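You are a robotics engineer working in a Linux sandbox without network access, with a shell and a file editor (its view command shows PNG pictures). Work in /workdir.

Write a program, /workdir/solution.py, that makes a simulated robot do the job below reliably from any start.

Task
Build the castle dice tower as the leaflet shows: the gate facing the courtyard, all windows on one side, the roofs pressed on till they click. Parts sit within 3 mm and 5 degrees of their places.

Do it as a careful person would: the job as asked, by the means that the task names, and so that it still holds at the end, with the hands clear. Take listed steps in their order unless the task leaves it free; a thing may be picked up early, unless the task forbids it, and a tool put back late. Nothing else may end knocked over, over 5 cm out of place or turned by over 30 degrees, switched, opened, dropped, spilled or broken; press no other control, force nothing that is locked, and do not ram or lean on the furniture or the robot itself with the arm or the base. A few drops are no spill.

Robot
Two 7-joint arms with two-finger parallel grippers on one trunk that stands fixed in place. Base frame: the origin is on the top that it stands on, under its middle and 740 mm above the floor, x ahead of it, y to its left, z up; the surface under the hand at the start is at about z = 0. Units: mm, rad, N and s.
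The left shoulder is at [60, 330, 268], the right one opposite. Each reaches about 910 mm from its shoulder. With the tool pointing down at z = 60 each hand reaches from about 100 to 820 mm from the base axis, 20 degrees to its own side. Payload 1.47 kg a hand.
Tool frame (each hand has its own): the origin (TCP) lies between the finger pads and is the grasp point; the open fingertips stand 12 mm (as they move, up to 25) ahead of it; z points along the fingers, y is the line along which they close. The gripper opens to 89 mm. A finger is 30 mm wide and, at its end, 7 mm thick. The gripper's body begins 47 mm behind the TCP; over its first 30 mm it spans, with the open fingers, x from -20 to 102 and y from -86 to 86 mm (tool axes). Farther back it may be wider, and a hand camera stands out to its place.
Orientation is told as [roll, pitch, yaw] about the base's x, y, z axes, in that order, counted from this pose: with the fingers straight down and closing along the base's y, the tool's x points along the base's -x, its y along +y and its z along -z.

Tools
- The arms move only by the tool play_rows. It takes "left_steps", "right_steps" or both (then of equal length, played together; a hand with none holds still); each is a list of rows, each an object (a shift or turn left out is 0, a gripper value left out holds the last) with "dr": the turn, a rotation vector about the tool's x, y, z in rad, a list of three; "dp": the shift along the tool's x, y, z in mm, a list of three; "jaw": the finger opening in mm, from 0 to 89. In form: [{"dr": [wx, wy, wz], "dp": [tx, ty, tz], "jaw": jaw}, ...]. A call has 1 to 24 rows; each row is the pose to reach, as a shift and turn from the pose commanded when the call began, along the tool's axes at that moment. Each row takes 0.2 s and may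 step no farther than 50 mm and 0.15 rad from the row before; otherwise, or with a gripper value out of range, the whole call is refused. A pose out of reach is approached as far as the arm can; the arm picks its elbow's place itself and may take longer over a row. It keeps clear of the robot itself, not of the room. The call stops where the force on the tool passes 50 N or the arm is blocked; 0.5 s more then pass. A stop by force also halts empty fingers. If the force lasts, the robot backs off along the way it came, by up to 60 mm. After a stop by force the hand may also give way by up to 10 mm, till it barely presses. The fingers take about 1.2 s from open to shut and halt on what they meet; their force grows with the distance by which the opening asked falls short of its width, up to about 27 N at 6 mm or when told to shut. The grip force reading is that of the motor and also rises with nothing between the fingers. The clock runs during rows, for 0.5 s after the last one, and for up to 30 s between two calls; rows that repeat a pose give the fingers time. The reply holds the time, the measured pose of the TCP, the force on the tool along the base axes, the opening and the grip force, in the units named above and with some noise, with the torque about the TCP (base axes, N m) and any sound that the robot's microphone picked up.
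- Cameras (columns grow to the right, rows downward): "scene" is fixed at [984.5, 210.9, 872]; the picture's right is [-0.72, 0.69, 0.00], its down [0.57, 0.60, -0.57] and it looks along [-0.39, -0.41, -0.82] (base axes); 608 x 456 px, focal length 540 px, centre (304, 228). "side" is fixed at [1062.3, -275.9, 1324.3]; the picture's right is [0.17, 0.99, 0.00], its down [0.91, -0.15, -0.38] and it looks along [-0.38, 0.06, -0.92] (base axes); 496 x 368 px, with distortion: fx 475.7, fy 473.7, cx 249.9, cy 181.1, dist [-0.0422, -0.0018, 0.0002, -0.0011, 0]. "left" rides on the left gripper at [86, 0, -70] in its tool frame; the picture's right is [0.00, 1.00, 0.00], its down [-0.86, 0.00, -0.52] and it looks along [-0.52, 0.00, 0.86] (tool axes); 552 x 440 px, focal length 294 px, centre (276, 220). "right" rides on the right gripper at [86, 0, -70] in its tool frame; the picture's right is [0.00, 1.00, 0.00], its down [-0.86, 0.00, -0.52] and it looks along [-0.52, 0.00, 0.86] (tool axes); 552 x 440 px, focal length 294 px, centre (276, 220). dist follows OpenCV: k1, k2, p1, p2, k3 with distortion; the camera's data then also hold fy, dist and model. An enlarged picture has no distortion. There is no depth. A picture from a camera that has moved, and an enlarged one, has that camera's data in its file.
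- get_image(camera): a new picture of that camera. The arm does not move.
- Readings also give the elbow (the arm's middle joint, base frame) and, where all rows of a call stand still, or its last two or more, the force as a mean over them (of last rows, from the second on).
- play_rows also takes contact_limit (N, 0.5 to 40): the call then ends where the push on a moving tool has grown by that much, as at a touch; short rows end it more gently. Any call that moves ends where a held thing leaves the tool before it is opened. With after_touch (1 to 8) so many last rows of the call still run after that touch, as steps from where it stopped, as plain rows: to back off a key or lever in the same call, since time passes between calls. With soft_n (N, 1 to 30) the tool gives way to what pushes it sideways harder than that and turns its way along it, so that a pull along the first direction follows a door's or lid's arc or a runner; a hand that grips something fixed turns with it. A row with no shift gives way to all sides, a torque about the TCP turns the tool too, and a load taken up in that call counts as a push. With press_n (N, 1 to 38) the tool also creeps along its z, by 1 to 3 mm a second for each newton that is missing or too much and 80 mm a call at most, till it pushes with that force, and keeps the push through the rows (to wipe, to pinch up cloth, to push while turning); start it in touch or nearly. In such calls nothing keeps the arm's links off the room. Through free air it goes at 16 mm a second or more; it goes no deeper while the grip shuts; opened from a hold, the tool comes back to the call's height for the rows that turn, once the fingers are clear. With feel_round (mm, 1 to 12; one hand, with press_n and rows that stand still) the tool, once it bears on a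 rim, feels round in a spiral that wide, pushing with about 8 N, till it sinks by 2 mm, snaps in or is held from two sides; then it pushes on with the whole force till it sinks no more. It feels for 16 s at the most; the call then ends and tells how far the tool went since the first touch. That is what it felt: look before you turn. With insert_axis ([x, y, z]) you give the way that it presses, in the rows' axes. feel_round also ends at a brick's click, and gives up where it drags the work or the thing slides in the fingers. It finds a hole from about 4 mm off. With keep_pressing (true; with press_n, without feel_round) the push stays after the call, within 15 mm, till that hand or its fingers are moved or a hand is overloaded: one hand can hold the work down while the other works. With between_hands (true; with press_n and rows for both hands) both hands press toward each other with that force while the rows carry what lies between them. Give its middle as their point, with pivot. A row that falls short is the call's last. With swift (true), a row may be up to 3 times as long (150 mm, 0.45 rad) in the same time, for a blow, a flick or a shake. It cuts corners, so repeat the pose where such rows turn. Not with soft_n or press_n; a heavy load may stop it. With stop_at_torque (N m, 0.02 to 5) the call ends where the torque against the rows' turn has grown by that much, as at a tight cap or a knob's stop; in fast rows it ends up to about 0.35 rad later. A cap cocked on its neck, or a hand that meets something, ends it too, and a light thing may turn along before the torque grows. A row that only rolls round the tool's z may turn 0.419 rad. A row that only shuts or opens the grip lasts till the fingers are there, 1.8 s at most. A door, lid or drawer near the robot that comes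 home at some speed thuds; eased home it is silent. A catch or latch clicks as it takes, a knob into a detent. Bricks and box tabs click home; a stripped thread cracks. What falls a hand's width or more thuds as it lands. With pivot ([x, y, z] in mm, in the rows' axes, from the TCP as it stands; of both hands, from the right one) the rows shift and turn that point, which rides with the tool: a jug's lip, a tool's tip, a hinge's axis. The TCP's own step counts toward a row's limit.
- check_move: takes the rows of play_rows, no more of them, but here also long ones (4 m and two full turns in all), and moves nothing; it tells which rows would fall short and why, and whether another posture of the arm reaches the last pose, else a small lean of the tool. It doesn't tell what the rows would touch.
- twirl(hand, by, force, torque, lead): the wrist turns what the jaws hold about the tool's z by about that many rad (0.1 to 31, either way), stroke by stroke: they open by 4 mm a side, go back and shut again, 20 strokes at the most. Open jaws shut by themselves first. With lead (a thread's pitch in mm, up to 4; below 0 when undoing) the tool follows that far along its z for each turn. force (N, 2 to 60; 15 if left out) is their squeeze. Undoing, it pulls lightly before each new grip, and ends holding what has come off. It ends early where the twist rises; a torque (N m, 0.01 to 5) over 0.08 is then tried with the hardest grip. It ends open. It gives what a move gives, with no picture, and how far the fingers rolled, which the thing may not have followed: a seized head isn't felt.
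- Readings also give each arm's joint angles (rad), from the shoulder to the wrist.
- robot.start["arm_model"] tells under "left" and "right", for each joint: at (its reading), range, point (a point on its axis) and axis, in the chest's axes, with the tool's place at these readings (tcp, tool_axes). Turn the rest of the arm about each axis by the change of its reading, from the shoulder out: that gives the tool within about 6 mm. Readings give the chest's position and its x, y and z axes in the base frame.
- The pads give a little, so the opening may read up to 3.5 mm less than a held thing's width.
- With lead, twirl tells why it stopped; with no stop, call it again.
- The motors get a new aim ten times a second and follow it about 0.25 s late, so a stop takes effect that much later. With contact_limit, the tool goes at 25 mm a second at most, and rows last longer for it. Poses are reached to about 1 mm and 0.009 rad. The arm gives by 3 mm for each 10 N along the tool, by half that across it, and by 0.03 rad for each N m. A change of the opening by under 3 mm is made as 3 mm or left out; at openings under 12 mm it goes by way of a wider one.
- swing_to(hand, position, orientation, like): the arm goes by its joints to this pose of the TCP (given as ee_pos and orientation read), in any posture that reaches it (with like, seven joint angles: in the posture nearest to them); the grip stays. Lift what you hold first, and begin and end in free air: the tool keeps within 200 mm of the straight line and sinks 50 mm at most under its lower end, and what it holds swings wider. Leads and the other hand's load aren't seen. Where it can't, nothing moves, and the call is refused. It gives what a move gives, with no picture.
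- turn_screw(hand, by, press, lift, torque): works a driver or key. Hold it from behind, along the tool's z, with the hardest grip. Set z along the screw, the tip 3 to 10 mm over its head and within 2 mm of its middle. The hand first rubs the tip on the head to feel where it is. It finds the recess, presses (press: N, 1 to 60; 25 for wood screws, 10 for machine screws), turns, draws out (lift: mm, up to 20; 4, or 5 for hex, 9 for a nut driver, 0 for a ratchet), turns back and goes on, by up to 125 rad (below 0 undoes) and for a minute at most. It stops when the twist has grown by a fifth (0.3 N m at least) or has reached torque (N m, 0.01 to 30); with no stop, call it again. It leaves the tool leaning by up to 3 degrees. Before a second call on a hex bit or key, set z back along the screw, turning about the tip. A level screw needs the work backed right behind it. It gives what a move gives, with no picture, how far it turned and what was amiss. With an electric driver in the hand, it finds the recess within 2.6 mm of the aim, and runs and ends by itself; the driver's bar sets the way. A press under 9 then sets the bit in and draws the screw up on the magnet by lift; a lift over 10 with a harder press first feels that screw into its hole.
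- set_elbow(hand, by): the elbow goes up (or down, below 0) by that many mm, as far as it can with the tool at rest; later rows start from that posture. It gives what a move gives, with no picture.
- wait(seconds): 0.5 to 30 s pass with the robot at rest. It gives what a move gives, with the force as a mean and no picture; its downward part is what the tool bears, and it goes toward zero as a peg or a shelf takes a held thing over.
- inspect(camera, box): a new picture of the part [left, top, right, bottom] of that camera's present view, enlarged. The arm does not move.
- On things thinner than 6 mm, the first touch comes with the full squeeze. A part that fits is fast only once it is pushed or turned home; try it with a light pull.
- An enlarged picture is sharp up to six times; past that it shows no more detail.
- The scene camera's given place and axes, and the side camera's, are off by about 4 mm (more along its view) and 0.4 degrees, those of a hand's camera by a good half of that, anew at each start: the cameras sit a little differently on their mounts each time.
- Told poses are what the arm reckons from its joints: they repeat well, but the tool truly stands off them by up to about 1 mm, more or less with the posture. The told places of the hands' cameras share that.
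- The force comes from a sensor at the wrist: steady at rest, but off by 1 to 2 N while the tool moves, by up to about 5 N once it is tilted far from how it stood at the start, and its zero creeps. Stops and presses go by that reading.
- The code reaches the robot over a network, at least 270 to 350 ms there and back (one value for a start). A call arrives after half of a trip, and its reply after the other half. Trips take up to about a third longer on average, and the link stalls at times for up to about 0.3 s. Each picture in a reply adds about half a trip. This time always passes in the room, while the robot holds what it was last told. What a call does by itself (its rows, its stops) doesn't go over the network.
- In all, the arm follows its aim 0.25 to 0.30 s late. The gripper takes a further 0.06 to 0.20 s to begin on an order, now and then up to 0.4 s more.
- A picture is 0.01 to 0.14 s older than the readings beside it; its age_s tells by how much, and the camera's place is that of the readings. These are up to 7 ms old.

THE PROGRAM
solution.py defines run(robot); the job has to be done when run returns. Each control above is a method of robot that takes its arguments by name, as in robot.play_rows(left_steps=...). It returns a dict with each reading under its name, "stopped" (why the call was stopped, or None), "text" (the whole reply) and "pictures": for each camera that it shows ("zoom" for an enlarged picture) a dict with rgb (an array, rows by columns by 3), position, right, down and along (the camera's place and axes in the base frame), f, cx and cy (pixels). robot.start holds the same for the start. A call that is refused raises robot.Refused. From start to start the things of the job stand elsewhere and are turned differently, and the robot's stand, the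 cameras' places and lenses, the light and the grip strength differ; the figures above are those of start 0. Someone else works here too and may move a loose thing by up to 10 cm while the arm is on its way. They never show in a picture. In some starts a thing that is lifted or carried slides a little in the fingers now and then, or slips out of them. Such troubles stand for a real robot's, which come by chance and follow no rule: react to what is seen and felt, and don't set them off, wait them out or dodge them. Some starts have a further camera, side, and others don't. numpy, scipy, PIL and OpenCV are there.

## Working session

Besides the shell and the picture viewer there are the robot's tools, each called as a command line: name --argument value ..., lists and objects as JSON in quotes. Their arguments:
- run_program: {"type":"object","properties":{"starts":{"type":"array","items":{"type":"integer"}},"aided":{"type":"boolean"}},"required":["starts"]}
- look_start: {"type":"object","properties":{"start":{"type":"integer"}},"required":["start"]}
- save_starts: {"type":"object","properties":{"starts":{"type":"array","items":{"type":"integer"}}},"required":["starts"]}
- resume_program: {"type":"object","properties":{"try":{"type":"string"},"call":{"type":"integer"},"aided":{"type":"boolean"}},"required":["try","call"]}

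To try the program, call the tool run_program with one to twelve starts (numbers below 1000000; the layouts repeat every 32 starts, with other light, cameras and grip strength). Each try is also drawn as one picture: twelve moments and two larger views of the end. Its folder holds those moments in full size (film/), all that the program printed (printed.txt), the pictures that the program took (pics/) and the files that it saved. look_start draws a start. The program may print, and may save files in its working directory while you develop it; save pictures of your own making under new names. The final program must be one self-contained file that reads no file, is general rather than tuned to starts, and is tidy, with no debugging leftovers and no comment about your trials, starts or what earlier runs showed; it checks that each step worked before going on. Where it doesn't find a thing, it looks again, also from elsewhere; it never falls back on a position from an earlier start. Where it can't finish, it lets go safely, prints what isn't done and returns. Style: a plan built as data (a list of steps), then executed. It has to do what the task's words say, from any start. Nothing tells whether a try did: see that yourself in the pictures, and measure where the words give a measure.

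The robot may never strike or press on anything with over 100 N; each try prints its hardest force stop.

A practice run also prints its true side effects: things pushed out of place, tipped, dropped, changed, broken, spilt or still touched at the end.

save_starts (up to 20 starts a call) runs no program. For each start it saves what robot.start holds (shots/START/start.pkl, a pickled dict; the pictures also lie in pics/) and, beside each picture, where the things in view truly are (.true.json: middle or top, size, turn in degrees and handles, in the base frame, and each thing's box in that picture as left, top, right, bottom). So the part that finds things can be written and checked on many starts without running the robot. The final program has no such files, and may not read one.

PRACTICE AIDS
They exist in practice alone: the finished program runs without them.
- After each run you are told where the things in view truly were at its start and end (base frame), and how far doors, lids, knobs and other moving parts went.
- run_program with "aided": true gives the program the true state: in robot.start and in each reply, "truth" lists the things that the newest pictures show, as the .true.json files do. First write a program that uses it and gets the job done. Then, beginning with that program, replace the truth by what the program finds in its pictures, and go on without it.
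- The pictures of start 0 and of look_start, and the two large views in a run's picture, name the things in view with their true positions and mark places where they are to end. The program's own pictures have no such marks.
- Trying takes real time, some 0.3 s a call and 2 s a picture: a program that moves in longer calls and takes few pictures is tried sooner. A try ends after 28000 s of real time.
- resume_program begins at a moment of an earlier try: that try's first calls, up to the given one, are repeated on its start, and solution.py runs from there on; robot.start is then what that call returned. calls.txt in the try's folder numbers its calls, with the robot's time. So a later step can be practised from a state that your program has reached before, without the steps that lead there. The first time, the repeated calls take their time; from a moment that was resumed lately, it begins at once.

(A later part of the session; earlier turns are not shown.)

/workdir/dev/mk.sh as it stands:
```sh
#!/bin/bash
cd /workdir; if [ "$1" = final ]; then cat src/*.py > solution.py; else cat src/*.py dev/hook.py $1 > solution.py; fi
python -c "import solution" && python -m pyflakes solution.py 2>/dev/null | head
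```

View /workdir/tmp/a.png

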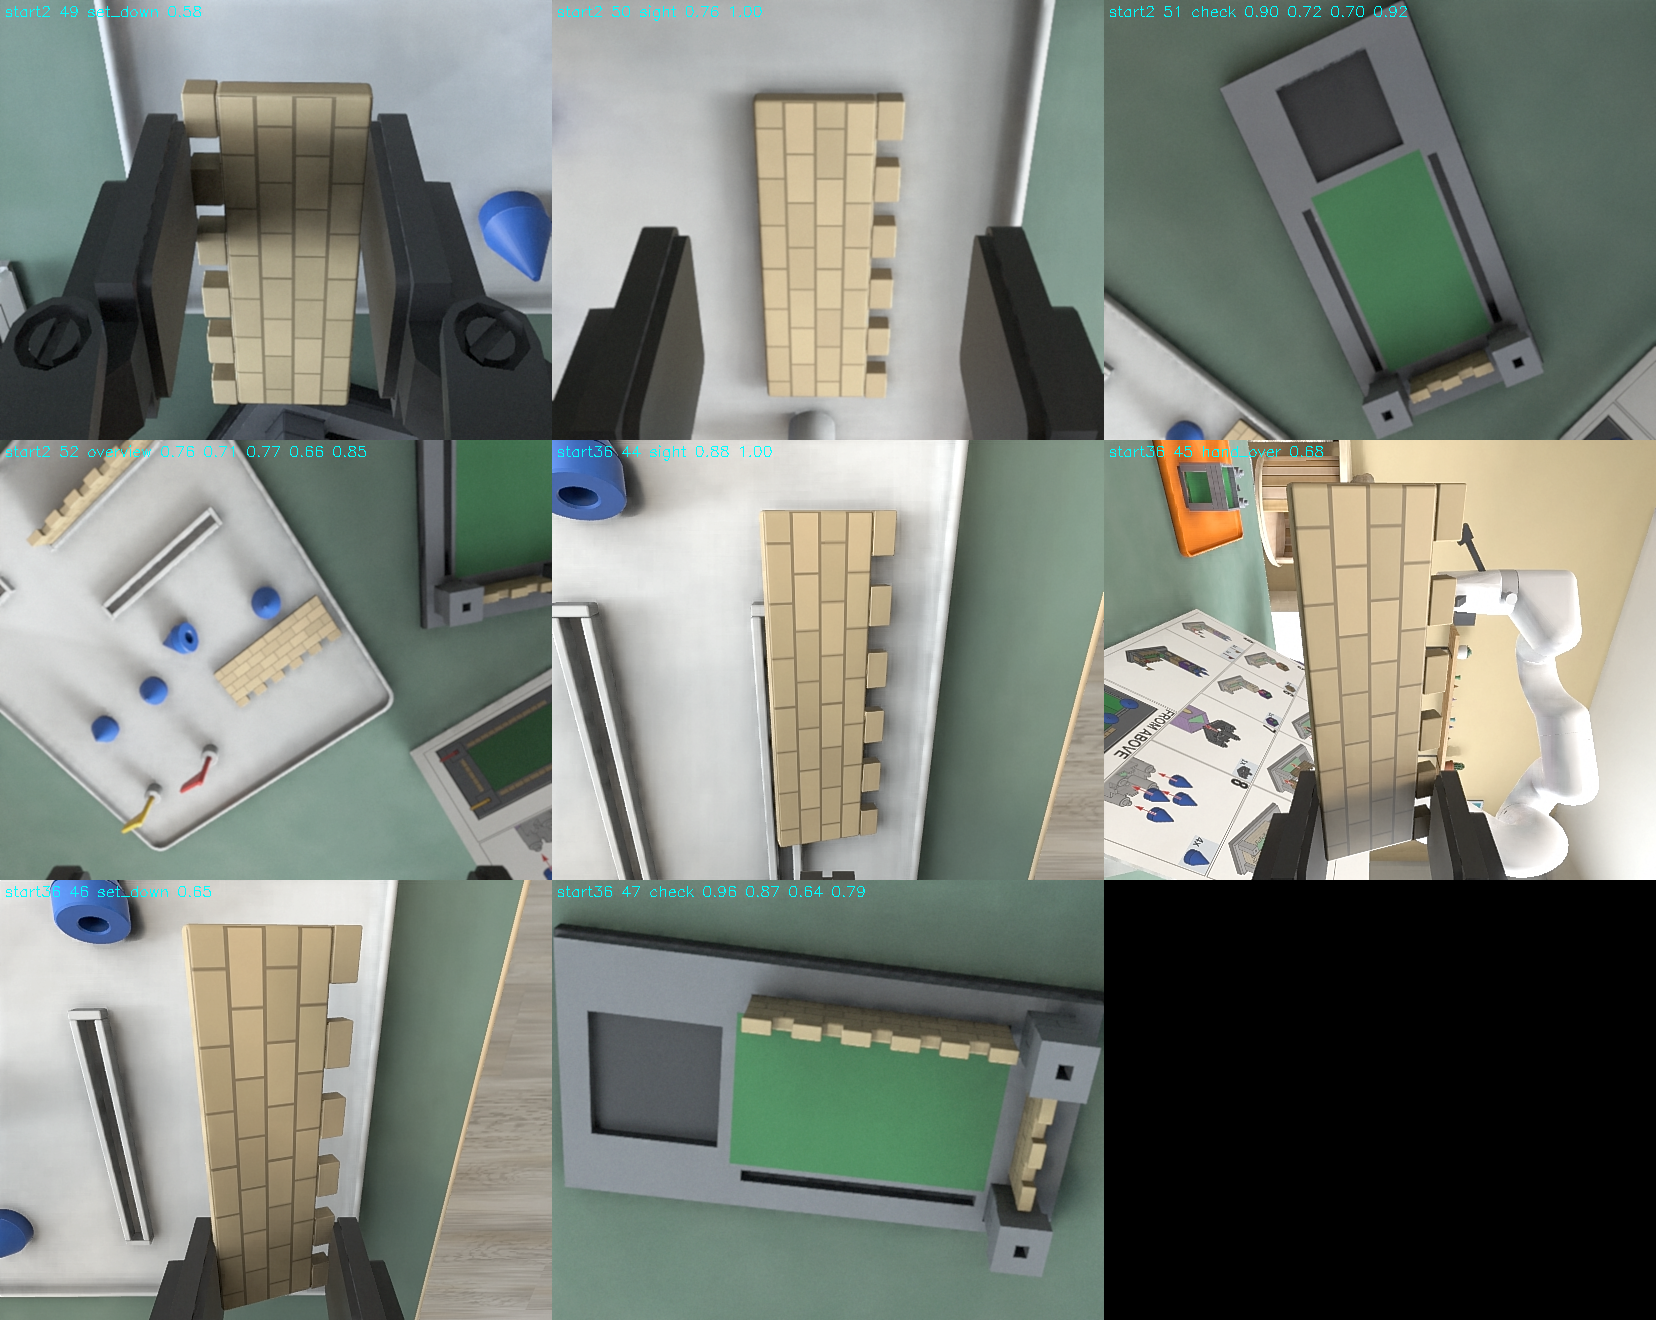

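```bash
cd /workdir && for f in runs/02[0-9]_*/dev.txt; do awk -v F=$f '/^== .* w(34|4[0-9]|2[0-9]) / {hdr=$0} /take<.*contact_limit/ { if ($0 ~ /o(3[89]|4[0-9]|5[0-9])\./) { s=$0; getline; print substr(F,6,12), s "|" $0} }' $f; done | sed -e 's/stopped in \(row [0-9]*\)[^|]*/STOP \1/' -e 's/play_ take<[a-z_]*//' -e "s/{'contact_limit': 5}//" -e 's/ \+/ /g' | awk '{print}' | grep -v " 4[0-9]\.[0-9]*\] F.*|" | cut -c1-190 | head -60
```

```text
023_start36/ #186 t430 l n13 p[638.2 51.1 27.6] F[1. 0. 0.6] o43.7 | #187 t432 l play_ jaw<take n1 p[638.1 50.9 28.6] F[-0.2 0.6 2.3] o33.1 
023_start36/ #240 t552 l n12 p[632.9 12.1 32.6] F[-1. 0.5 3.6] o44.9 | #241 t554 l play_ jaw<take n1 p[632.9 12.1 32.6] F[-1. 0.5 3.6] o44.9 
023_start36/ #257 t588 l n12 p[632.9 85.9 32.5] F[ 0.4 -0.1 2.2] o44.4 | #258 t590 l play_ jaw<take n1 p[632.1 84.7 32.8] F[-1.1 -0.6 3. ] o34.1 
025_start2/d #159 t392 l n12 p[656.8 192.1 35.6] F[ 0.4 -0.3 3.9] o50.9 | #160 t393 l play_ jaw<take n1 p[656.7 192. 35.7] F[ 0.3 -0.2 3.8] o50.9 
025_start2/d #182 t446 l n12 p[660.6 190.9 34.8] F[-0.2 -1.3 1.8] o51.1 STOP row 12| #183 t447 l play_ jaw<take n1 p[660.7 191.1 34.7] F[ 0.2 -1.5 1.7] o51.1 
025_start2/d #204 t498 l n13 p[656.3 193.5 35.4] F[-1. 0.5 4.8] o50.4 | #205 t500 l play_ jaw<take n1 p[656.3 193.4 35.4] F[-0.6 0.6 4.9] o50.4 
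025_start2/d #227 t552 l n13 p[659.7 191.2 35.5] F[ 0.1 -2. 1.7] o50.4 STOP row 13| #228 t553 l play_ jaw<take n1 p[659.6 191.7 35.3] F[-0.2 -1.9 1.4] o50.4 
025_start2/d #251 t607 l n12 p[657.7 193.2 36. ] F[-0.7 -0.2 3.7] o50.9 | #252 t608 l play_ jaw<take n1 p[657.7 193.2 36. ] F[-0.5 -0.3 3.8] o50.9 
025_start2/d #274 t661 l n13 p[659.8 192.6 34.2] F[ 0.1 -0.6 4.4] o50.9 | #275 t662 l play_ jaw<take n1 p[659.8 192.6 34.2] F[ 0.1 -0.4 4.4] o50.9 
025_start3/d #118 t270 l n13 p[648.6 187.8 29.3] F[-0.1 0. 0.3] o44.4 | #119 t272 l play_ jaw<take n1 p[648.7 187.7 29.5] F[0.2 0. 0.3] o34.0 
025_start3/d #132 t301 l n12 p[600.6 149.8 25.8] F[-0.2 0.1 0.1] o55.5 | #133 t304 l play_ jaw<take n1 p[601.1 149.8 27.3] F[-1.5 0.9 3.8] o46.0 
025_start3/d #201 t443 l n13 p[628.4 -2.2 33.4] F[-0.1 0.3 -0.2] o44.0 | #202 t444 l play_ jaw<take n1 p[628.4 -2.2 33.5] F[-0.2 0.2 0.1] o34.0 
025_start36/ #221 t605 l n12 p[675.7 137.1 29.8] F[-0.1 -0.1 1.8] o43.9 | #222 t606 l play_ jaw<take n1 p[676.3 139. 30.8] F[-0.1 2.1 4. ] o34.1 
025_start36/ #235 t637 l n12 p[521.4 100.1 26.7] F[ 0.5 -0.2 -0.5] o55.9 | #236 t639 l play_ jaw<take n1 p[521.5 100.3 27.1] F[-0.3 0.5 2.2] o46.1 
025_start36/ #325 t845 l n13 p[634.5 25.4 36.9] F[ 1. -0.5 0.9] o43.9 STOP row 13| #326 t847 l play_ jaw<take n1 p[634.5 25.4 36.9] F[ 0.8 -0.5 0.3] o43.9 
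025_start36/ #358 t926 l n12 p[635.5 99.8 36.4] F[0.4 0.8 2.6] o43.7 | #359 t928 l play_ jaw<take n1 p[635.8 99.5 36.4] F[ 1.5 -0.2 1.6] o34.1 
027_start3/d #270 t601 l n12 p[561.6 124.1 27.7] F[-0.6 0.5 -0.1] o44.4 | #271 t603 l play_ jaw<take n1 p[561.4 124.6 28.2] F[-0.4 0.1 0.5] o34.0 
027_start3/d #284 t628 l n13 p[579.7 177.6 27.8] F[-0.4 0.7 0.2] o45.2 | #285 t630 l play_ jaw<take n1 p[580.2 177.9 28.4] F[0.4 1.2 1.1] o34.0 
028_start14/ #170 t394 l n13 p[381.2 163.3 33.3] F[-0.2 -0.1 1. ] o38.3 STOP row 13| #171 t395 l play_ jaw<take n1 p[381. 163.3 33.4] F[-0.8 -0.5 0.4] o33.9 
028_start2/d #97 t235 l n13 p[636.3 150.3 27.9] F[ 0.1 -0.6 0.3] o43.9 | #98 t237 l play_ jaw<take n1 p[638.3 150.9 29.4] F[2.8 0.2 2.8] o33.1 
028_start2/d #111 t267 l n12 p[598. 143.9 26.4] F[ 0.4 -0.5 0.4] o55.9 | #112 t269 l play_ jaw<take n1 p[598.4 143.3 27.6] F[-0.5 -0.5 3.2] o46.1 
028_start2/d #183 t420 r n12 p[565.5 150.8 32.5] F[-1.6 -1.5 2.9] o43.9 | #184 t421 r play_ jaw<take n1 p[564.4 151.3 32.7] F[-1.9 -0.4 2.3] o34.1 
028_start2/d #200 t455 l n12 p[456.1 9.3 32.7] F[ 0. -0.4 0.7] o44.4 STOP row 11| #201 t456 l play_ jaw<take n1 p[456.3 9.2 32.7] F[ 0.3 -0.2 0.2] o44.4 
028_start2/d #232 t534 r n13 p[509.2 34.6 27.8] F[ 0.1 -1.2 1.5] o43.9 | #233 t536 r play_ jaw<take n1 p[509.1 35.4 28.8] F[-1.6 -0.2 2.4] o34.1 
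028_start36/ #102 t255 l n13 p[665.8 175.8 30.9] F[-0.1 0.2 -0.7] o55.9 | #103 t257 l play_ jaw<take n1 p[666.3 176.1 31.9] F[-0.3 -0.2 3.4] o46.1 
028_start36/ #212 t488 l n13 p[663.2 37.8 28.2] F[ 0.3 -0.1 -0.3] o43.2 | #213 t490 l play_ jaw<take n1 p[661.9 37.5 28.7] F[-2.4 -0.7 1.2] o33.1 
028_start36/ #274 t642 l n12 p[671. 128.8 33.1] F[-0.3 0.3 2.6] o38.4 | #275 t644 l play_ jaw<take n1 p[671. 128.8 33.1] F[-0.3 0.4 2.5] o38.4 
028_start39/ #119 t278 l n12 p[664.9 161.4 30.2] F[ 0. -0.3 -0.3] o56.0 | #120 t280 l play_ jaw<take n1 p[665.7 161.3 32.1] F[1.3 1.3 2.1] o46.4 
028_start49/ #112 t263 l n13 p[639.1 171.6 33. ] F[ 0.6 -0.3 0.3] o55.7 | #113 t265 l play_ jaw<take n1 p[638.8 171. 34. ] F[1.8 1.2 2.6] o46.1 
028_start9/d #90 t222 l n12 p[640.4 188.3 31.7] F[0. 0.1 0.4] o55.7 | #91 t224 l play_ jaw<take n1 p[640.4 188.2 31.9] F[0.1 0.3 0.4] o46.1 
```

```bash
cd /workdir && dev/mk.sh && OMP_NUM_THREADS=1 python tmp/d1.py 028_start36:56:long 028_start36:58:long 028_start36:50:long 028_start2:60:long; grep "seen long" runs/028_start36/dev.txt | tail -12
```

```text
028_start36:56:long [666.22  91.08   6.45] now NONE | [[15.0, 0.0], [15.0, -1.0], [15.0, 1.0]] took [0. 0. 0.] no touch then NONE 0.3s
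028_start36:58:long [665.91  91.2    6.44] now NONE | [] took [0. 0. 0.] no touch then NONE 0.2s
028_start36:50:long [662.74  75.94  11.34] now NONE | [[-1.0, 15.0], [-0.0, 15.0], [-1.0, 30.0]] took [-1.49 14.93  0.  ] #0 left z12 tilt 0 2s then NONE 1.4s
      seen long rampart [646.13  75.19   6.49] h89.6 l90.0
      seen long rampart [644.87  74.91   6.7 ] h91.8 l90.2
      seen long rampart [646.5   75.45  16.32] h91.7 l107.0
      seen long rampart [649.53  91.01  12.19] h90.0 l99.2
      seen long rampart [649.85  91.24  11.93] h90.2 l99.2
      seen long rampart [649.22  91.04   6.45] h90.1 l90.0
      seen long rampart [648.91  91.18   6.45] h90.1 l90.0
      seen long rampart [649.05  90.7    6.45] h90.2 l90.0
      seen long rampart [648.8   91.3    6.45] h90.2 l90.0
      seen long rampart [648.97  91.25   6.45] h90.2 l90.0
      seen long rampart [649.01  90.93   6.45] h90.1 l90.0
      seen long rampart [649.23  90.9    6.45] h90.1 l90.0Traceback (most recent call last):
  File "/workdir/tmp/d1.py", line 13, in <module>
    note=[f for f in e['fits'] if f[0]=='note' and kind in f[1]][-1]
         ~~~~~~~~~~~~~~~~~~~~~~~~~~~~~~~~~~~~~~~~~~~~~~~~~~~~~~~^^^^
IndexError: list index out of range
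```

View /workdir/tmp/a.png

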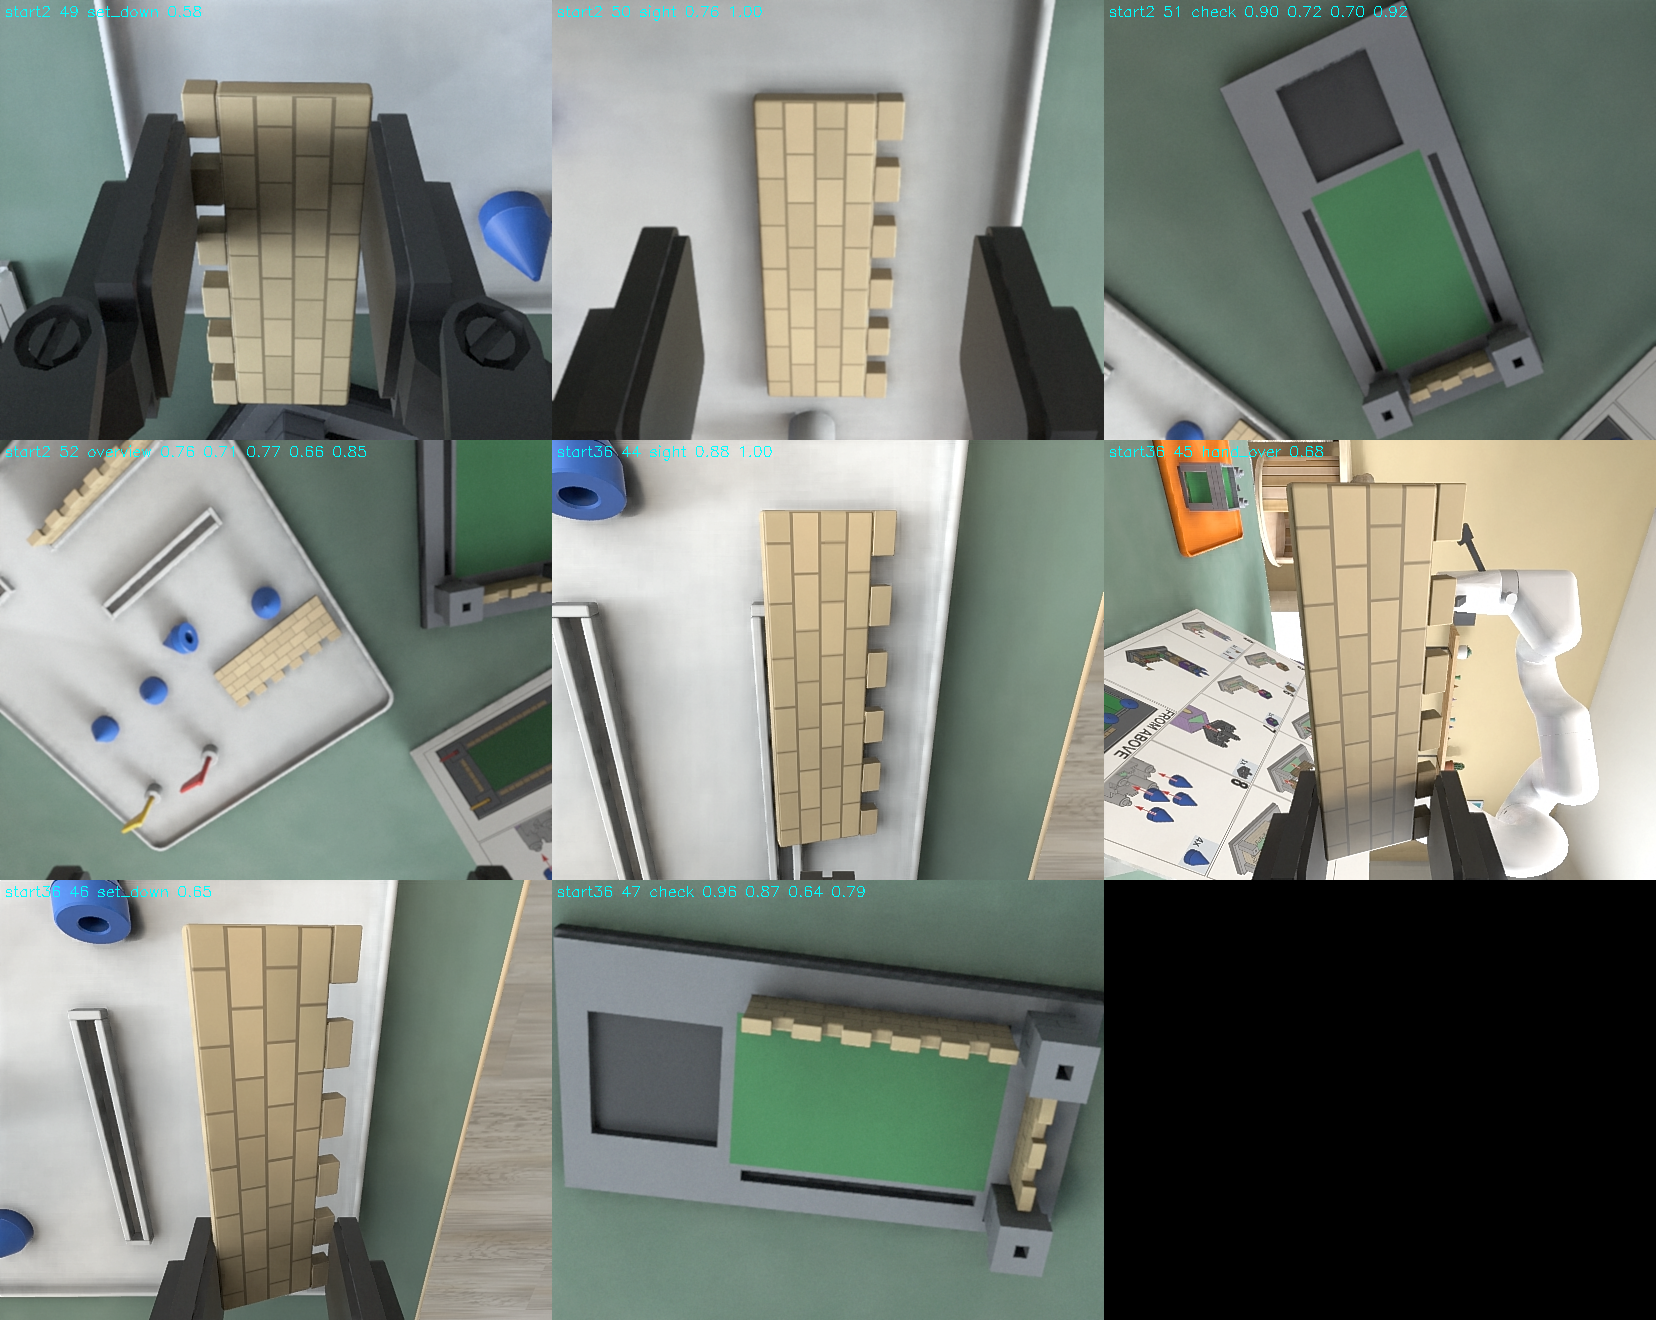

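```bash
cd /workdir && sed -n '/^def fit(/,$p' src/c_vision.py | head -230
```

```text
def fit(view, shape, pose, freedom, others=(), about=None, start=None, reaches=(5, 3, 2, 2)):
    """Moves the model onto the picture's edges; `freedom` is how far it may stray on each of six axes."""
    about = level_frame(shape, pose) if about is None else about
    stiffness = np.diag(1 / np.square(freedom))
    motion = np.zeros(6) if start is None else to_vector(inv(about) @ start @ inv(pose) @ about)
    quality = 0.0
    for reach in reaches:
        now = about @ from_vector(motion)
        points, pixels, normals = view.edge_points(shape, now @ inv(about) @ pose, others)
        if len(points) < 10:
            return Fit(pose, 0.0)
        offsets, clear = view.nearest_edges(pixels, normals, reach, shape.colour)
        gain, step = view.sensitivity(points, normals, now), np.zeros(6)
        for width in np.geomspace(reach, 0.25 * reach, 5):
            weights = clear / (1 + ((offsets - gain @ step) / width) ** 2)
            step = np.linalg.solve((gain.T * weights) @ gain + stiffness,
                                   gain.T @ (weights * offsets) - stiffness @ motion)
        motion = to_vector(from_vector(motion) @ from_vector(step))
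        quality = float(fair_shares(normals) @ (clear * ramp(np.abs(offsets - gain @ step), 1.3, 0.6)))
    return Fit(about @ from_vector(motion) @ inv(about) @ pose, quality)


def coat(view, shape, pose):
    """How well each pixel of the thing's picture goes with its colour."""
    mask = np.zeros(view.size[::-1], np.uint8)
    for solid in shape.painted:
        corners = np.clip(view.project(apply(pose, solid)), -1e4, 1e4)
        cv2.fillConvexPoly(mask, cv2.convexHull(np.round(8 * corners).astype(np.int32)), 1, shift=3)
    return np.r_[view.colour(shape.colour)[mask > 0], 0]


def weighed(view, shape, result):
    """The fit, marked down where the thing lacks its colour or is cut off by the picture's border."""
    shown = view.inside(view.project(apply(result.pose, shape.corners)), -0.05 * view.size).mean()
    support = ramp(coat(view, shape, result.pose).mean(), 0, 0.35) * ramp(shown, 0, 0.8)
    return Fit(result.pose, result.quality * np.sqrt(support))


def lock_on(view, shape, pose, play, others):
    """Fits a thing that lies within `play` mm of the pose."""
    turn = min(0.3, 1.5 * play / shape.radius) * (bool(shape.turns) or lean(pose) > 0.1)
    freedom = (5, 5, 0.3 if shape.sway else 1, 0.004 + shape.sway, 0.004 + shape.sway, 0.1)

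    def settled(pose, parts):
        model = shape.looks(pose)
        for part in parts:
            pose = best_start(view, model, pose, np.array([play, play, 0, shape.sway, shape.sway, turn]) * part, others)
        return weighed(view, shape, fit(view, model, pose, freedom, others, reaches=(3, 2, 2)))

    result = settled(pose, (1.0, 0.4, 0.15)[:2 + bool(shape.sway)])
    if not shape.period or result.quality < 0.4:
        return result
    rivals = [settled(result.pose @ frame((k * shape.period, 0, 0)), (0.2,)) for k in (-2, -1, 1, 2)]
    area = len(coat(view, shape, result.pose))
    return max(result, *rivals, key=lambda rival: rival.quality + (2 * coat(view, shape, rival.pose) - 1).sum() / area)


def lock_on_askew(view, shape, pose, others):
    """Fits a thing that lies about there, but propped up on something."""
    about, ground, results = level_frame(shape, pose), apply(pose, shape.corners)[:, 2].min(), []
    tilts = [(0, 0)] + [tilt for size in (0.22, 0.5) for tilt in Shape.circle(0, 0, 0, size, 8)[:, :2]]
    model, freedom = shape.looks(pose), (5, 5, 5, 0.2, 0.2, 0.2)
    for pitch, roll in tilts:
        start = shape.stood(about @ frame(pitch=pitch, roll=roll) @ inv(about) @ pose, ground)
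        middle = apply(start, shape.middle)
        start = shifted(start, view.on_level(view.project(about[:3, 3]), middle[2]) - middle)
        start = best_start(view, model, start, (5, 5, 0, 0, 0, 0.15), others)
        results.append(fit(view, model, start, freedom, others, reaches=(9, 6, 4, 3, 2)))
    best = max(results, key=lambda result: result.quality)
    return weighed(view, shape, fit(view, model, best.pose, freedom, others))


def plumbed(view, shape, pose, about):
    """A held pennant, swung about the grip till its outline ends where its colour does."""
    foot, above = view.project(apply(pose, [(0, 0, 0), (0, 0, 20)]))
    along, steps = (foot - above) / norm(foot - above), np.linspace(-10, 10, 201) * view.scale(pose[:3, 3])
    end = steps[np.cumsum(view.lookup(view.colour(shape.colour), foot + steps[:, None] * along) - 0.5).argmax()]
    swings = np.linspace(-0.18, 0.18, 145)
    poses = [about @ frame(pitch=swing) @ inv(about) @ pose for swing in swings]
    ends = np.array([((view.project(apply(swung, shape.corners)) - foot) @ along).max() for swung in poses])
    return poses[np.argmin(np.abs(ends - end) + 20 * np.abs(swings))] if steps[5] < end < steps[-5] else pose


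def search(view, shape, rest, ground, others, count):
    """Finds things of this shape that lie as `rest` does, at any place and heading; best first.

    `ground` gives the level that things stand on at a point.
    """
    rest = shape.stood(shifted(rest, -apply(rest, shape.middle)), 0)
    height = apply(rest, shape.middle)[2]
    step = np.clip(shape.radius / 14, 2, 8)
    turns = shape.turns if abs(rest[2, 2]) > 0.99 else 1
    spread = norm(apply(rest, shape.corners)[:, :2], axis=1).max()
    yaws = np.linspace(0, 2 * np.pi / max(turns, 1), int(np.pi * spread / step / turns) + 1 if turns else 1, False)
    poses = [frame(yaw=yaw) @ rest for yaw in yaws]
    scale = view.scale(view.on_level(view.size / 2, height))
    density = cv2.blur(view.colour(shape.colour), (int(1.2 * shape.radius * scale) + 1,) * 2)
    edges = view.edge_map(int(step * scale) | 1)
    corners = view.on_level(list(product(*zip((0, 0), view.size))), height)[:, :2]
    low, high = np.maximum(corners.min(0), (0, -900)), np.minimum(corners.max(0), 900)
    offsets = step * np.array(list(product(np.arange(-9.5, 10), np.arange(-9.5, 10), (0,))))
    hits = []
    for x, y in product(*[np.arange(a + 10 * step, b + 10 * step, 20 * step) for a, b in zip(low, high)]):
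        tile = np.array([x, y, ground(np.array([x, y, 0]))])
        middles = tile + offsets + height * UP
        presence = ramp(view.lookup(density, view.project(middles)), 0.03, 0.15)
        keep = presence > 0
        keep[keep] = unhidden(middles[keep], view.eye, others)
        if not keep.any():
            continue
        for pose in poses:
            pose = shifted(pose, tile)
            points, directions = (rows @ pose[:3, :3].T for rows in shape.sketch(apply(inv(pose), view.eye)))
            points += pose[:3, 3]
            along = view.project(points + 0.1 * directions) - view.project(points)
            bins = np.round(np.arctan2(along[:, 0], -along[:, 1]) * 8 / np.pi).astype(int) % 8
            scores = view.lookup(edges, view.project(points + offsets[keep, None]), bins).mean(1) * presence[keep]
            hits.append((scores.max(), shifted(pose, offsets[keep][scores.argmax()])))
    picked = []
    for score, pose in sorted(hits, key=lambda hit: -hit[0]):
        if len(picked) == count or score < 0.25:
            break
        if all(apart(pose, other) > 3 * step or angle_between(pose, other) > 7 * step / spread for other in picked):
            picked.append(pose)
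    found = []
    for pose in picked:
        middle = apply(pose, shape.middle)
        pose = shifted(pose, view.on_level(view.project(middle), ground(middle) + height) - middle)
        found.append(lock_on(view, shape, pose, 1.5 * step, others))
    return sorted(found, key=lambda result: -result.quality)


def storey_turn(view, shape, pose, others, expected):
    """Tells a storey's four sides apart by its ramp and window; in doubt, it keeps to the pose expected."""
    top, scores = shape.corners[:, 2].max(), []
    mouth = np.array(list(product(np.linspace(-22, 22, 12), np.linspace(-22, 22, 12), (top,))))
    poses = [pose @ frame(yaw=k * np.pi / 2) for k in range(4)]

    def agreement(colour, points, there):
        return np.mean(view.tinge(colour, points) * np.where(there, 1, -1) * unhidden(points, view.eye, others))

    for turned in poses:
        eye = apply(inv(turned), view.eye)
        (x0, z0), (x1, z1) = shape.ramp
        normal, rays = np.array([z0 - z1, 0, x1 - x0]), mouth - eye
        steps = (((x0, 0, z0) - eye) @ normal) / (rays @ normal)
        x, y, _ = (eye + rays * steps[:, None]).T
        score = agreement("felt", apply(turned, mouth), (steps > 1) & (x > x0) & (x < x1) & (np.abs(y) < 25))
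        for side in poses:
            if apply(inv(side), view.eye)[1] < -50:
                score += 0.3 * agreement("yellow", apply(side, shape.window), side is turned)
        scores.append(score + 0.1 * (expected is not None and angle_between(turned, expected) < 0.3))
    return poses[np.argmax(scores)]


def facing(point):
    """Rows [x, y, heading] of the places from which the leaflet would face the point."""
    yaw, away, aside = np.array(list(product(np.arange(0, 360, 5) * DEG, range(90, 400, 14), range(-196, 200, 14)))).T
    places = np.c_[point[0] - away * np.cos(yaw) + aside * np.sin(yaw),
                   point[1] - away * np.sin(yaw) - aside * np.cos(yaw), yaw]
    return places[norm(places[:, :2], axis=1) < norm(point[:2]) + 50]


def find_tent(views, shape, places):
    """Finds the leaflet near one of the places, by the colours at its marks."""
    def score(places):
        x, y, yaw = places.T[..., None]
        cos, sin, total = np.cos(yaw), np.sin(yaw), 0
        for view, (colour, weight, points) in product(views, shape.marks):
            u, v, z = points.T
            placed = np.stack([x + cos * u - sin * v, y + sin * u + cos * v, z + 0 * x], -1)
            front = cos * (view.eye[0] - x) + sin * (view.eye[1] - y) > -0.25 * view.eye[2]
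            total = total + weight * (view.tinge(colour, placed) * front).mean(1)
        return total

    for step in (14.0, 7.0, 3.0):
        best = places[np.argsort(-score(places))[:20]]
        places = best[:, None] + np.array(list(product((-2, -1, 0, 1, 2), repeat=3))) * (step, step, step / 200)
        places = places.reshape(-1, 3)
    scores = score(places)
    x, y, yaw = places[scores.argmax()]
    return Fit(frame((x, y, 0), yaw), scores.max())


def calibrate(picture, opening, mount):
    """The true pose of a hand's camera in the tool's frame, from the finger pads that it sees."""
    view, pads = View(picture, mount), pads_shape(opening)
    start = best_start(view, pads, np.eye(4), (6, 6, 10, 0, 0, 0.015), about=mount)
    result = fit(view, pads, np.eye(4), (2, 2, 2.5, 0.004, 0.004, 0.004), about=mount, start=start)
    return Fit(inv(result.pose) @ mount, result.quality)
```

```bash
cd /workdir && sed -n 1,150p src/b_shapes.py; cat dev/offline.py | head -70; cat dev/sub.py
```

```text
# ------------------------------------------------------------------ models of the things

class Shape:
    """Convex solids, with the edges that a camera can see on them."""

    def __init__(self, colour=None, turns=1, lying=()):
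        self.colour = colour
        self.turns = turns  # how often its edges look the same in a full turn; 0 for a round thing
        self.rests = [np.eye(4)] + [frame(pitch=p * DEG, roll=r * DEG) for p, r in lying]
        self.steady = self.rests[:2]  # the ways in which it may be set down
        self.solids, self.edges, self.flanks, self.pinches, self.nips = [], [], [], [], []
        self.painted = self.solids  # the solids that bear its colour
        self.ramp = self.window = self.holder = self.marks = None
        self.sway = 0.0  # how far it may lean where it stands
        self.period = 0.0  # the step at which its edges repeat along x
        self.sketches = {}

    def outline(self, points, closed=True):
        points = [np.array(p, float) for p in points]
        self.edges += zip(points, points[1:] + points[:1] if closed else points[1:])

    def rectangle(self, x0, x1, y0, y1, z):
        self.outline([(x0, y0, z), (x1, y0, z), (x1, y1, z), (x0, y1, z)])

    def uprights(self, x0, x1, y0, y1, z0, z1):
        for x, y in product((x0, x1), (y0, y1)):
            self.outline([(x, y, z0), (x, y, z1)], closed=False)

    def block(self, x0, x1, y0, y1, z0, z1):
        self.solids.append(np.array(list(product((x0, x1), (y0, y1), (z0, z1))), float))

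    def box(self, x0, x1, y0, y1, z0, z1, rims=None):
        self.block(x0, x1, y0, y1, z0, z1)
        self.uprights(x0, x1, y0, y1, z0, z1)
        for z in (z0, z1) if rims is None else rims:
            self.rectangle(x0, x1, y0, y1, z)

    @staticmethod
    def circle(x, y, z, radius, count=20):
        angles = np.arange(count) * 2 * np.pi / count
        return np.c_[x + radius * np.cos(angles), y + radius * np.sin(angles), np.full(count, z)]

    def ring(self, x, y, z, radius):
        count = int(np.clip(4 * radius, 10, 32))
        self.outline(self.circle(x, y, z, radius * (1 + (np.pi / count) ** 2 / 3), count))

    def cone(self, x, y, z0, r0, z1, r1):
        self.solids.append(np.r_[self.circle(x, y, z0, r0), self.circle(x, y, z1, r1)])
        self.flanks.append((x, y, z0, r0, z1, r1))

    def pinch(self, point, yaw, width, depths, offsets=(0, -5, 5, -9, 9), cost=0.0):
        """A place to take it by, across y turned by `yaw`; the fingertips go one of the depths past the point."""
        self.pinches.append((frame(point, yaw * DEG), width, depths, offsets, cost))

    def nip(self, point, yaw, width, cost=0.0):
        """A place to take it by its edges when it lies flat; from a cost of 2 on, it leaves no room for a second hand."""
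        self.nips += [(frame(point) @ inv(rest) @ frame(yaw=yaw * DEG), width, cost) for rest in self.rests[1:]]

    @cached_property
    def corners(self):
        return np.concatenate(self.solids)

    @cached_property
    def wires(self):
        """Points along all its edges."""
        return np.concatenate([np.linspace(a, b, int(norm(b - a) / 8) + 2) for a, b in self.edges])

    @cached_property
    def middle(self):
        return (self.corners.min(0) + self.corners.max(0)) / 2

    @cached_property
    def radius(self):
        return norm(self.corners - self.middle, axis=1).max()

    @cached_property
    def planes(self):
        """For each solid, its faces as rows [normal, offset]; inside is below zero."""
        return [np.unique(ConvexHull(s).equations.round(4), axis=0) for s in self.solids]

    @cached_property
    def planted(self):
        """The part as it shows when it stands in its holder."""
        shape = Shape(self.colour)
        shape.solids, shape.edges = self.solids + self.holder.solids, self.edges + self.holder.edges
        shape.flanks = self.flanks
        return shape

    def looks(self, pose):
        return self.planted if self.holder and lean(pose) < 0.2 else self

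    def stood(self, pose, level):
        """The pose raised or lowered till the thing touches the level."""
        return shifted(pose, (level - apply(pose, self.corners)[:, 2].min()) * UP)

    def farthest(self, one, other):
        """How far any corner moves between two poses."""
        return norm(apply(one, self.corners) - apply(other, self.corners), axis=1).max()

    def surroundings(self, pose, margin):
        corners = apply(pose, self.corners)
        return np.concatenate([corners + step for step in margin * np.r_[np.eye(3)[:2], -np.eye(3)[:2]]])

    def hides(self, points, eye):
        hidden = np.zeros(len(points), bool)
        for planes in self.planes:
            depth = -(points @ planes[:, :3].T + planes[:, 3]) - 0.06
            rate = (eye - points) @ planes[:, :3].T + 1e-9
            enter = np.where(rate < 0, depth / rate, 0).max(1)
            leave = np.where(rate > 0, depth / rate, 1).min(1)
            hidden |= np.maximum(enter, 0) < np.minimum(leave, 1)
        return hidden

    def distance(self, points):
        """A lower bound on the distance of the points from the thing."""
        return np.min([(points @ p[:, :3].T + p[:, 3]).max(-1) for p in self.planes], axis=0)

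    def samples(self, eye, spacing):
        """Points on the edges and outlines that show from the eye, and their directions."""
        lines = list(self.edges)
        for x, y, z0, r0, z1, r1 in self.flanks:
            dx, dy, dz = eye - (x, y, z0)
            cosine = (r0 - dz * (r0 - r1) / (z1 - z0)) / max(np.hypot(dx, dy), 1e-6)
            if abs(cosine) < 1:
                for a in np.arctan2(dy, dx) + np.array([1, -1]) * np.arccos(cosine):
                    lines.append([(x + r * np.cos(a), y + r * np.sin(a), z) for r, z in ((r0, z0), (r1, z1))])
        lines = np.array(lines, float)
        spans = lines[:, 1] - lines[:, 0]
        lengths = norm(spans, axis=1)
        counts = np.maximum(1, np.round(lengths / spacing)).astype(int)
        which = np.repeat(np.arange(len(lines)), counts)
        along = np.concatenate([(np.arange(n) + 0.5) / n for n in counts])
        points = lines[which, 0] + spans[which] * along[:, None]
        seen = ~self.hides(points, eye)
        return points[seen], (spans / lengths[:, None])[which][seen]

    def sketch(self, eye):
        """Some sixty samples as they show from about the eye's direction."""
        direction = tuple(np.round(6 * (eye - self.middle) / norm(eye - self.middle)))
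        if direction not in self.sketches:
            points, directions = self.samples(self.middle + 60 * np.array(direction), self.radius / 10)
            some = np.linspace(0, len(points) - 1, min(60, len(points))).astype(int)
            self.sketches[direction] = points[some], directions[some]
        return self.sketches[direction]


SOCKET_DEPTH = 6.0  # how far a part goes into the courtyard or the storey under it
COURT_TOP = 14.0
TRAY_FLOOR = 4.0
"""a Builder set up from the truth of a saved start, with a purely kinematic robot"""
import sys; sys.path.insert(0,'/workdir/dev')
from load import *; from views import *
M=load(); globals().update({k:v for k,v in vars(M).items() if not k.startswith('__')})
np.set_printoptions(precision=2,suppress=True,linewidth=200)
LEAF=pickle.load(open('/workdir/tmp/leaf.pkl','rb'))
class R:
    class Refused(Exception): pass
def put(arm,joints=None,tool=None):
    if joints is None:
        joints,lee=arm.chain.solve(tool[None],arm.joints); joints=joints[0]
        if lee[0]<0: arm.readings.setdefault('warn',[]).append('unreach')
    tool=arm.chain.tools(joints)[0]
    arm.readings.update({arm.side+'_joint angles':joints,arm.side+'_ee_pos':tool[:3,3],arm.side+'_orientation':Rotation.from_matrix((tool@DOWN)[:3,:3]).as_euler('xyz')})
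    if arm.load: arm.load.pose=arm.tool@inv(arm.grip.hold)
Arm.swing=lambda a,j:put(a,j)
Arm.glide=lambda a,g,*x,**k:put(a,tool=g)
Arm.jaw=lambda a,o:a.readings.update({a.side+'_opening':o})
def builder(s):
    r=R(); r.start=start(s)
    b=Builder(r,[Thing(kind,home) for home,kinds in KIT.items() for kind in kinds])
    b.park()
    for t in truth(s):
        k=kind_of(t); p=true_pose(M,t)
        if t['tilt']>20: p=SHAPES[k].stood(p,4)
        th=[x for x in b.all(k) if not x.known]
        if th: b.relocate(th[0],p)
    def mean(*kinds): return np.mean([t.pose[:3,3] for t in b.known() if t.kind in kinds],0)
    lr=b.all('long rampart')[0].pose; h=heading(lr)
    sr=b.all('short rampart')[0].pose[:3,3]; d=(sr-mean('long rampart'))[:2]; 
    if d@[np.cos(h),np.sin(h)]<0: h+=np.pi
    b.relocate(b.all('white tray')[0],frame(sr*(1,1,0),h)@frame((-75,95,0),np.pi/2))
    b.relocate(b.all('orange tray')[0],frame(mean('gatehouse','crown','beige storey','purple storey')*(1,1,0),h+np.pi/2))
    b.leaflet=(LEAFLETS[0],LEAF[s][0]) if s!=25 else (LEAFLETS[1],frame((334,-117,0),44*DEG))
    return b
def desc(ways,final):
    if not ways: return 'NONE'
    return ('' if final else 'RELAY ')+'+'.join(f"{w.arm.side[0]} c{w.cost:.1f} t{lean(w.source@w.grip.hold@DOWN)/DEG:.0f}>{lean(w.end@w.grip.hold@DOWN)/DEG:.0f}" for w in ways)
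def play(b,t,ways,spot=False):
    w=ways[0]; a=w.arm
    try:
        if a.opening>w.grip.opening+3: a.jaw(w.grip.opening)
        b.travel(a,shifted(w.source@w.grip.hold,HOVER*UP)); a.glide(w.source@w.grip.hold); a.jaw(w.grip.width); a.load,a.grip=t,w.grip
        if spot:
            for k in range(1,11): a.glide(w.source@frame(yaw=k/10*heading(inv(w.source)@w.end))@w.grip.hold)
        else:
            a.glide(shifted(a.tool,HOVER*UP))
            if len(ways)>1:
                b.travel(a,w.end@w.grip.hold); g=a; w=ways[1]; a=w.arm; a.jaw(w.grip.opening)
                b.move(a,shifted(w.source@w.grip.hold,HOVER*UP)) or a.readings.setdefault("warn",[]).append("NOTAKE"); a.glide(w.source@w.grip.hold); a.jaw(w.grip.width); a.load,a.grip=t,w.grip
                g.load=None; g.glide(g.tool@frame((0,0,-80)))
            b.travel(a,shifted(w.end@w.grip.hold,HOVER*UP)); a.glide(w.end@w.grip.hold)
        t.pose=w.end; b.release(a)
        return ' '.join(a.readings.pop('warn',[]))
    except Trouble as e:
        for a in b.arms: a.load=None; put(a,a.chain.solve(a.rest[None])[0][0])
        t.pose=ways[-1].end
        return f' !!{e}'
def simulate(b,mess=None,quiet=True):
    out=[]
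    for step in PLAN:
        if step.action=='turn':
            t=b.all(step.kind)[0]
            for k in range(4):
                if t.seat is None or not b.left_of(step): break
                w=best_turn(b.arms,t.shape,t.pose,-heading(t.seat),b.solids(t))
                if not w: out.append('NOTURN'); break
                out.append(f'turn {heading(t.seat)/DEG:.0f} '+desc([w],1)+play(b,t,[w],True)); t.seat=inv(b.courtyard.pose)@w.end
        if step.action=='press':
            for t in b.all('roof'):
def sub(p,*pairs):
    p='/workdir/src/'+p; s=open(p).read()
    for a,b in zip(pairs[::2],pairs[1::2]):
        assert s.count(a)==1,(p,a,s.count(a)); s=s.replace(a,b)
    open(p,'w').write(s)
```

```bash
cd /workdir && sed -n '/^def tray_shape/,/^def [a-su-z]/p' src/b_shapes.py; sed -n '/^def stand_shape/,/^def fingers/p' src/b_shapes.py | head -60; grep -n -A12 "def tinge" src/c_vision.py; sed -n 70,110p dev/offline.py; cat tmp/xa.py tmp/xb.py dev/drop.py
```

```text
def tray_shape(colour):
    shape = Shape(colour, turns=2)
    for a, b in ((-132, -128), (128, 132)):
        shape.block(-145, 145, a, b, 0, 10)
        shape.block(a + np.sign(a) * 13, b + np.sign(a) * 13, -132, 132, 0, 10)
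    shape.block(-145, 145, -132, 132, 0, TRAY_FLOOR - 0.5)
    for side in (-1, 1):
        shape.outline([(-130, 131 * side, 10), (130, 131 * side, 10)], closed=False)
        shape.outline([(144 * side, -117, 10), (144 * side, 117, 10)], closed=False)
    return shape


def leaflet_shape(ridge, back, printed):
def stand_shape():
    """The feet of the arms, and the post between them."""
    shape = Shape()
    shape.block(-300, 70, -60, 60, 0, 110)
    shape.block(-300, 25, -30, 30, 0, 900)
    for y in (-330, 330):
        shape.cone(60, y, 0, 70, 190, 70)
    return shape


def column_shape():
    """The room that a parked arm takes up over its foot."""
    shape = Shape()
    shape.cone(0, 0, 0, 78, 215, 78)
    shape.cone(0, 0, 215, 123, 620, 123)
    return shape


def fingertip(opening):
    """How far the fingers reach past the TCP; they swing on links of 55 mm."""
    return np.sqrt(55 ** 2 - (opening / 2 - 9) ** 2) - 30.04


@lru_cache(None)
def fingers_shape(opening):
152:    def tinge(self, name, points):
153-        """For each point: 1 where it has the named colour, -1 where not, 0 outside the picture."""
154-        pixels = self.project(points)
155-        return 2 * self.lookup(self.colour(name), pixels) - self.inside(pixels)
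156-
157-    def edge_points(self, shape, pose, others=(), spacing=5.0):
158-        """The thing's edge points that show here, with their pixels and normals in the picture."""
159-        spacing /= self.scale(apply(pose, shape.middle))
160-        points, directions = shape.samples(apply(inv(pose), self.eye), spacing)
161-        points, directions = apply(pose, points), directions @ pose[:3, :3].T
162-        pixels = self.project(points)
163-        keep = self.inside(pixels, 4)
164-        keep[keep] = unhidden(points[keep], self.eye, others)
            for t in b.all('roof'):
                if not best_touch(b.arms,[frame(apply(t.pose,26*UP),y,p) for y,p in product(np.arange(0,360,15)*DEG,(0,-.2,.2))],b.solids(*b.all('roof'))): out.append('press !!')
        if step.action=='check':
            try: assert b.hover_over(b.courtyard.middle); b.park()
            except Trouble as e: out.append(f'check !!{e}')
        if step.action!='fetch': continue
        while b.left_of(step):
            loose=[t for t in b.all(step.kind) if t.seat is None and t.known]
            if not loose: out.append(step.kind+' unseen'); break
            t=max(loose,key=lambda t:round(lean(t.pose)))
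            tag=mess(b,t) if mess else ''
            seats=[seat@turn for seat in b.left_of(step) for turn in equal_turns(t.shape)]
            ds=[]; t0=time.time(); L='L'*int(lean(t.pose)>1); show=bool(tag); goals=[b.courtyard.pose@x for x in seats]
            for k in range(4):
                ways=b.choose(t,goals); final=ways and min(apart(ways[-1].end,g) for g in goals)<1
                note=play(b,t,ways) if ways else ''; ds.append(desc(ways,final)+note)
                show|=not final or (ways[0].cost>1.5 and not L) or bool(note)
                if not ways or final: break
            if show: out.append(f"{t.kind[:5]}{L}{tag or ''} {' / '.join(ds)} ({time.time()-t0:.0f}s)")
            t.seat=inv(b.courtyard.pose)@ways[-1].end if ways and final else seats[0]; t.pose=b.courtyard.pose@t.seat
    return out
if __name__=='__main__':
    for s in map(int,sys.argv[1:]): print(s,' | '.join(simulate(builder(s))),flush=True)

# ---- practice: let parts fall after the lift, to exercise the recovery
_take = Builder.take


def _dropping(table, thing, way):
    _take(table, thing, way)
    if thing.kind in _DROPS and thing.seat is None and not hasattr(thing, 'dropped') and not any(a.load for a in table.arms if a is not way.arm):
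        _DROPS.remove(thing.kind)
        arm, thing.dropped = way.arm, True
        arm.glide(shifted(arm.tool, np.r_[np.random.uniform(-2, 2, 2), np.random.uniform(20, 55)]))
        arm.jaw(arm.opening + 10)


Builder.take = _dropping
_DROPS = ['short rampart', 'long rampart', 'long rampart']
PLAN[:] = [s for s in PLAN if s.kind in ('pillar', 'short rampart', 'long rampart')]

# ---- practice: let parts fall after the lift, to exercise the recovery
_take = Builder.take


def _dropping(table, thing, way):
    _take(table, thing, way)
    if thing.kind in _DROPS and thing.seat is None and not hasattr(thing, 'dropped') and not any(a.load for a in table.arms if a is not way.arm):
        _DROPS.remove(thing.kind)
        arm, thing.dropped = way.arm, True
        arm.glide(shifted(arm.tool, np.r_[np.random.uniform(-2, 2, 2), np.random.uniform(20, 55)]))
        arm.jaw(arm.opening + 10)


Builder.take = _dropping
_DROPS = ['gatehouse', 'beige storey', 'purple storey', 'crown', 'roof', 'roof', 'roof']
PLAN[:] = [s for s in PLAN if s.kind in ('gatehouse', 'beige storey', 'purple storey', 'crown', 'roof', 'castle')]

# ---- practice: let parts fall after the lift, to exercise the recovery
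_take = Builder.take


def _dropping(table, thing, way):
    _take(table, thing, way)
    if thing.kind in _DROPS and thing.seat is None and not hasattr(thing, 'dropped') and not any(a.load for a in table.arms if a is not way.arm):
        _DROPS.remove(thing.kind)
        arm, thing.dropped = way.arm, True
        arm.glide(shifted(arm.tool, np.r_[np.random.uniform(-2, 2, 2), np.random.uniform(20, 55)]))
        arm.jaw(arm.opening + 10)


Builder.take = _dropping
```

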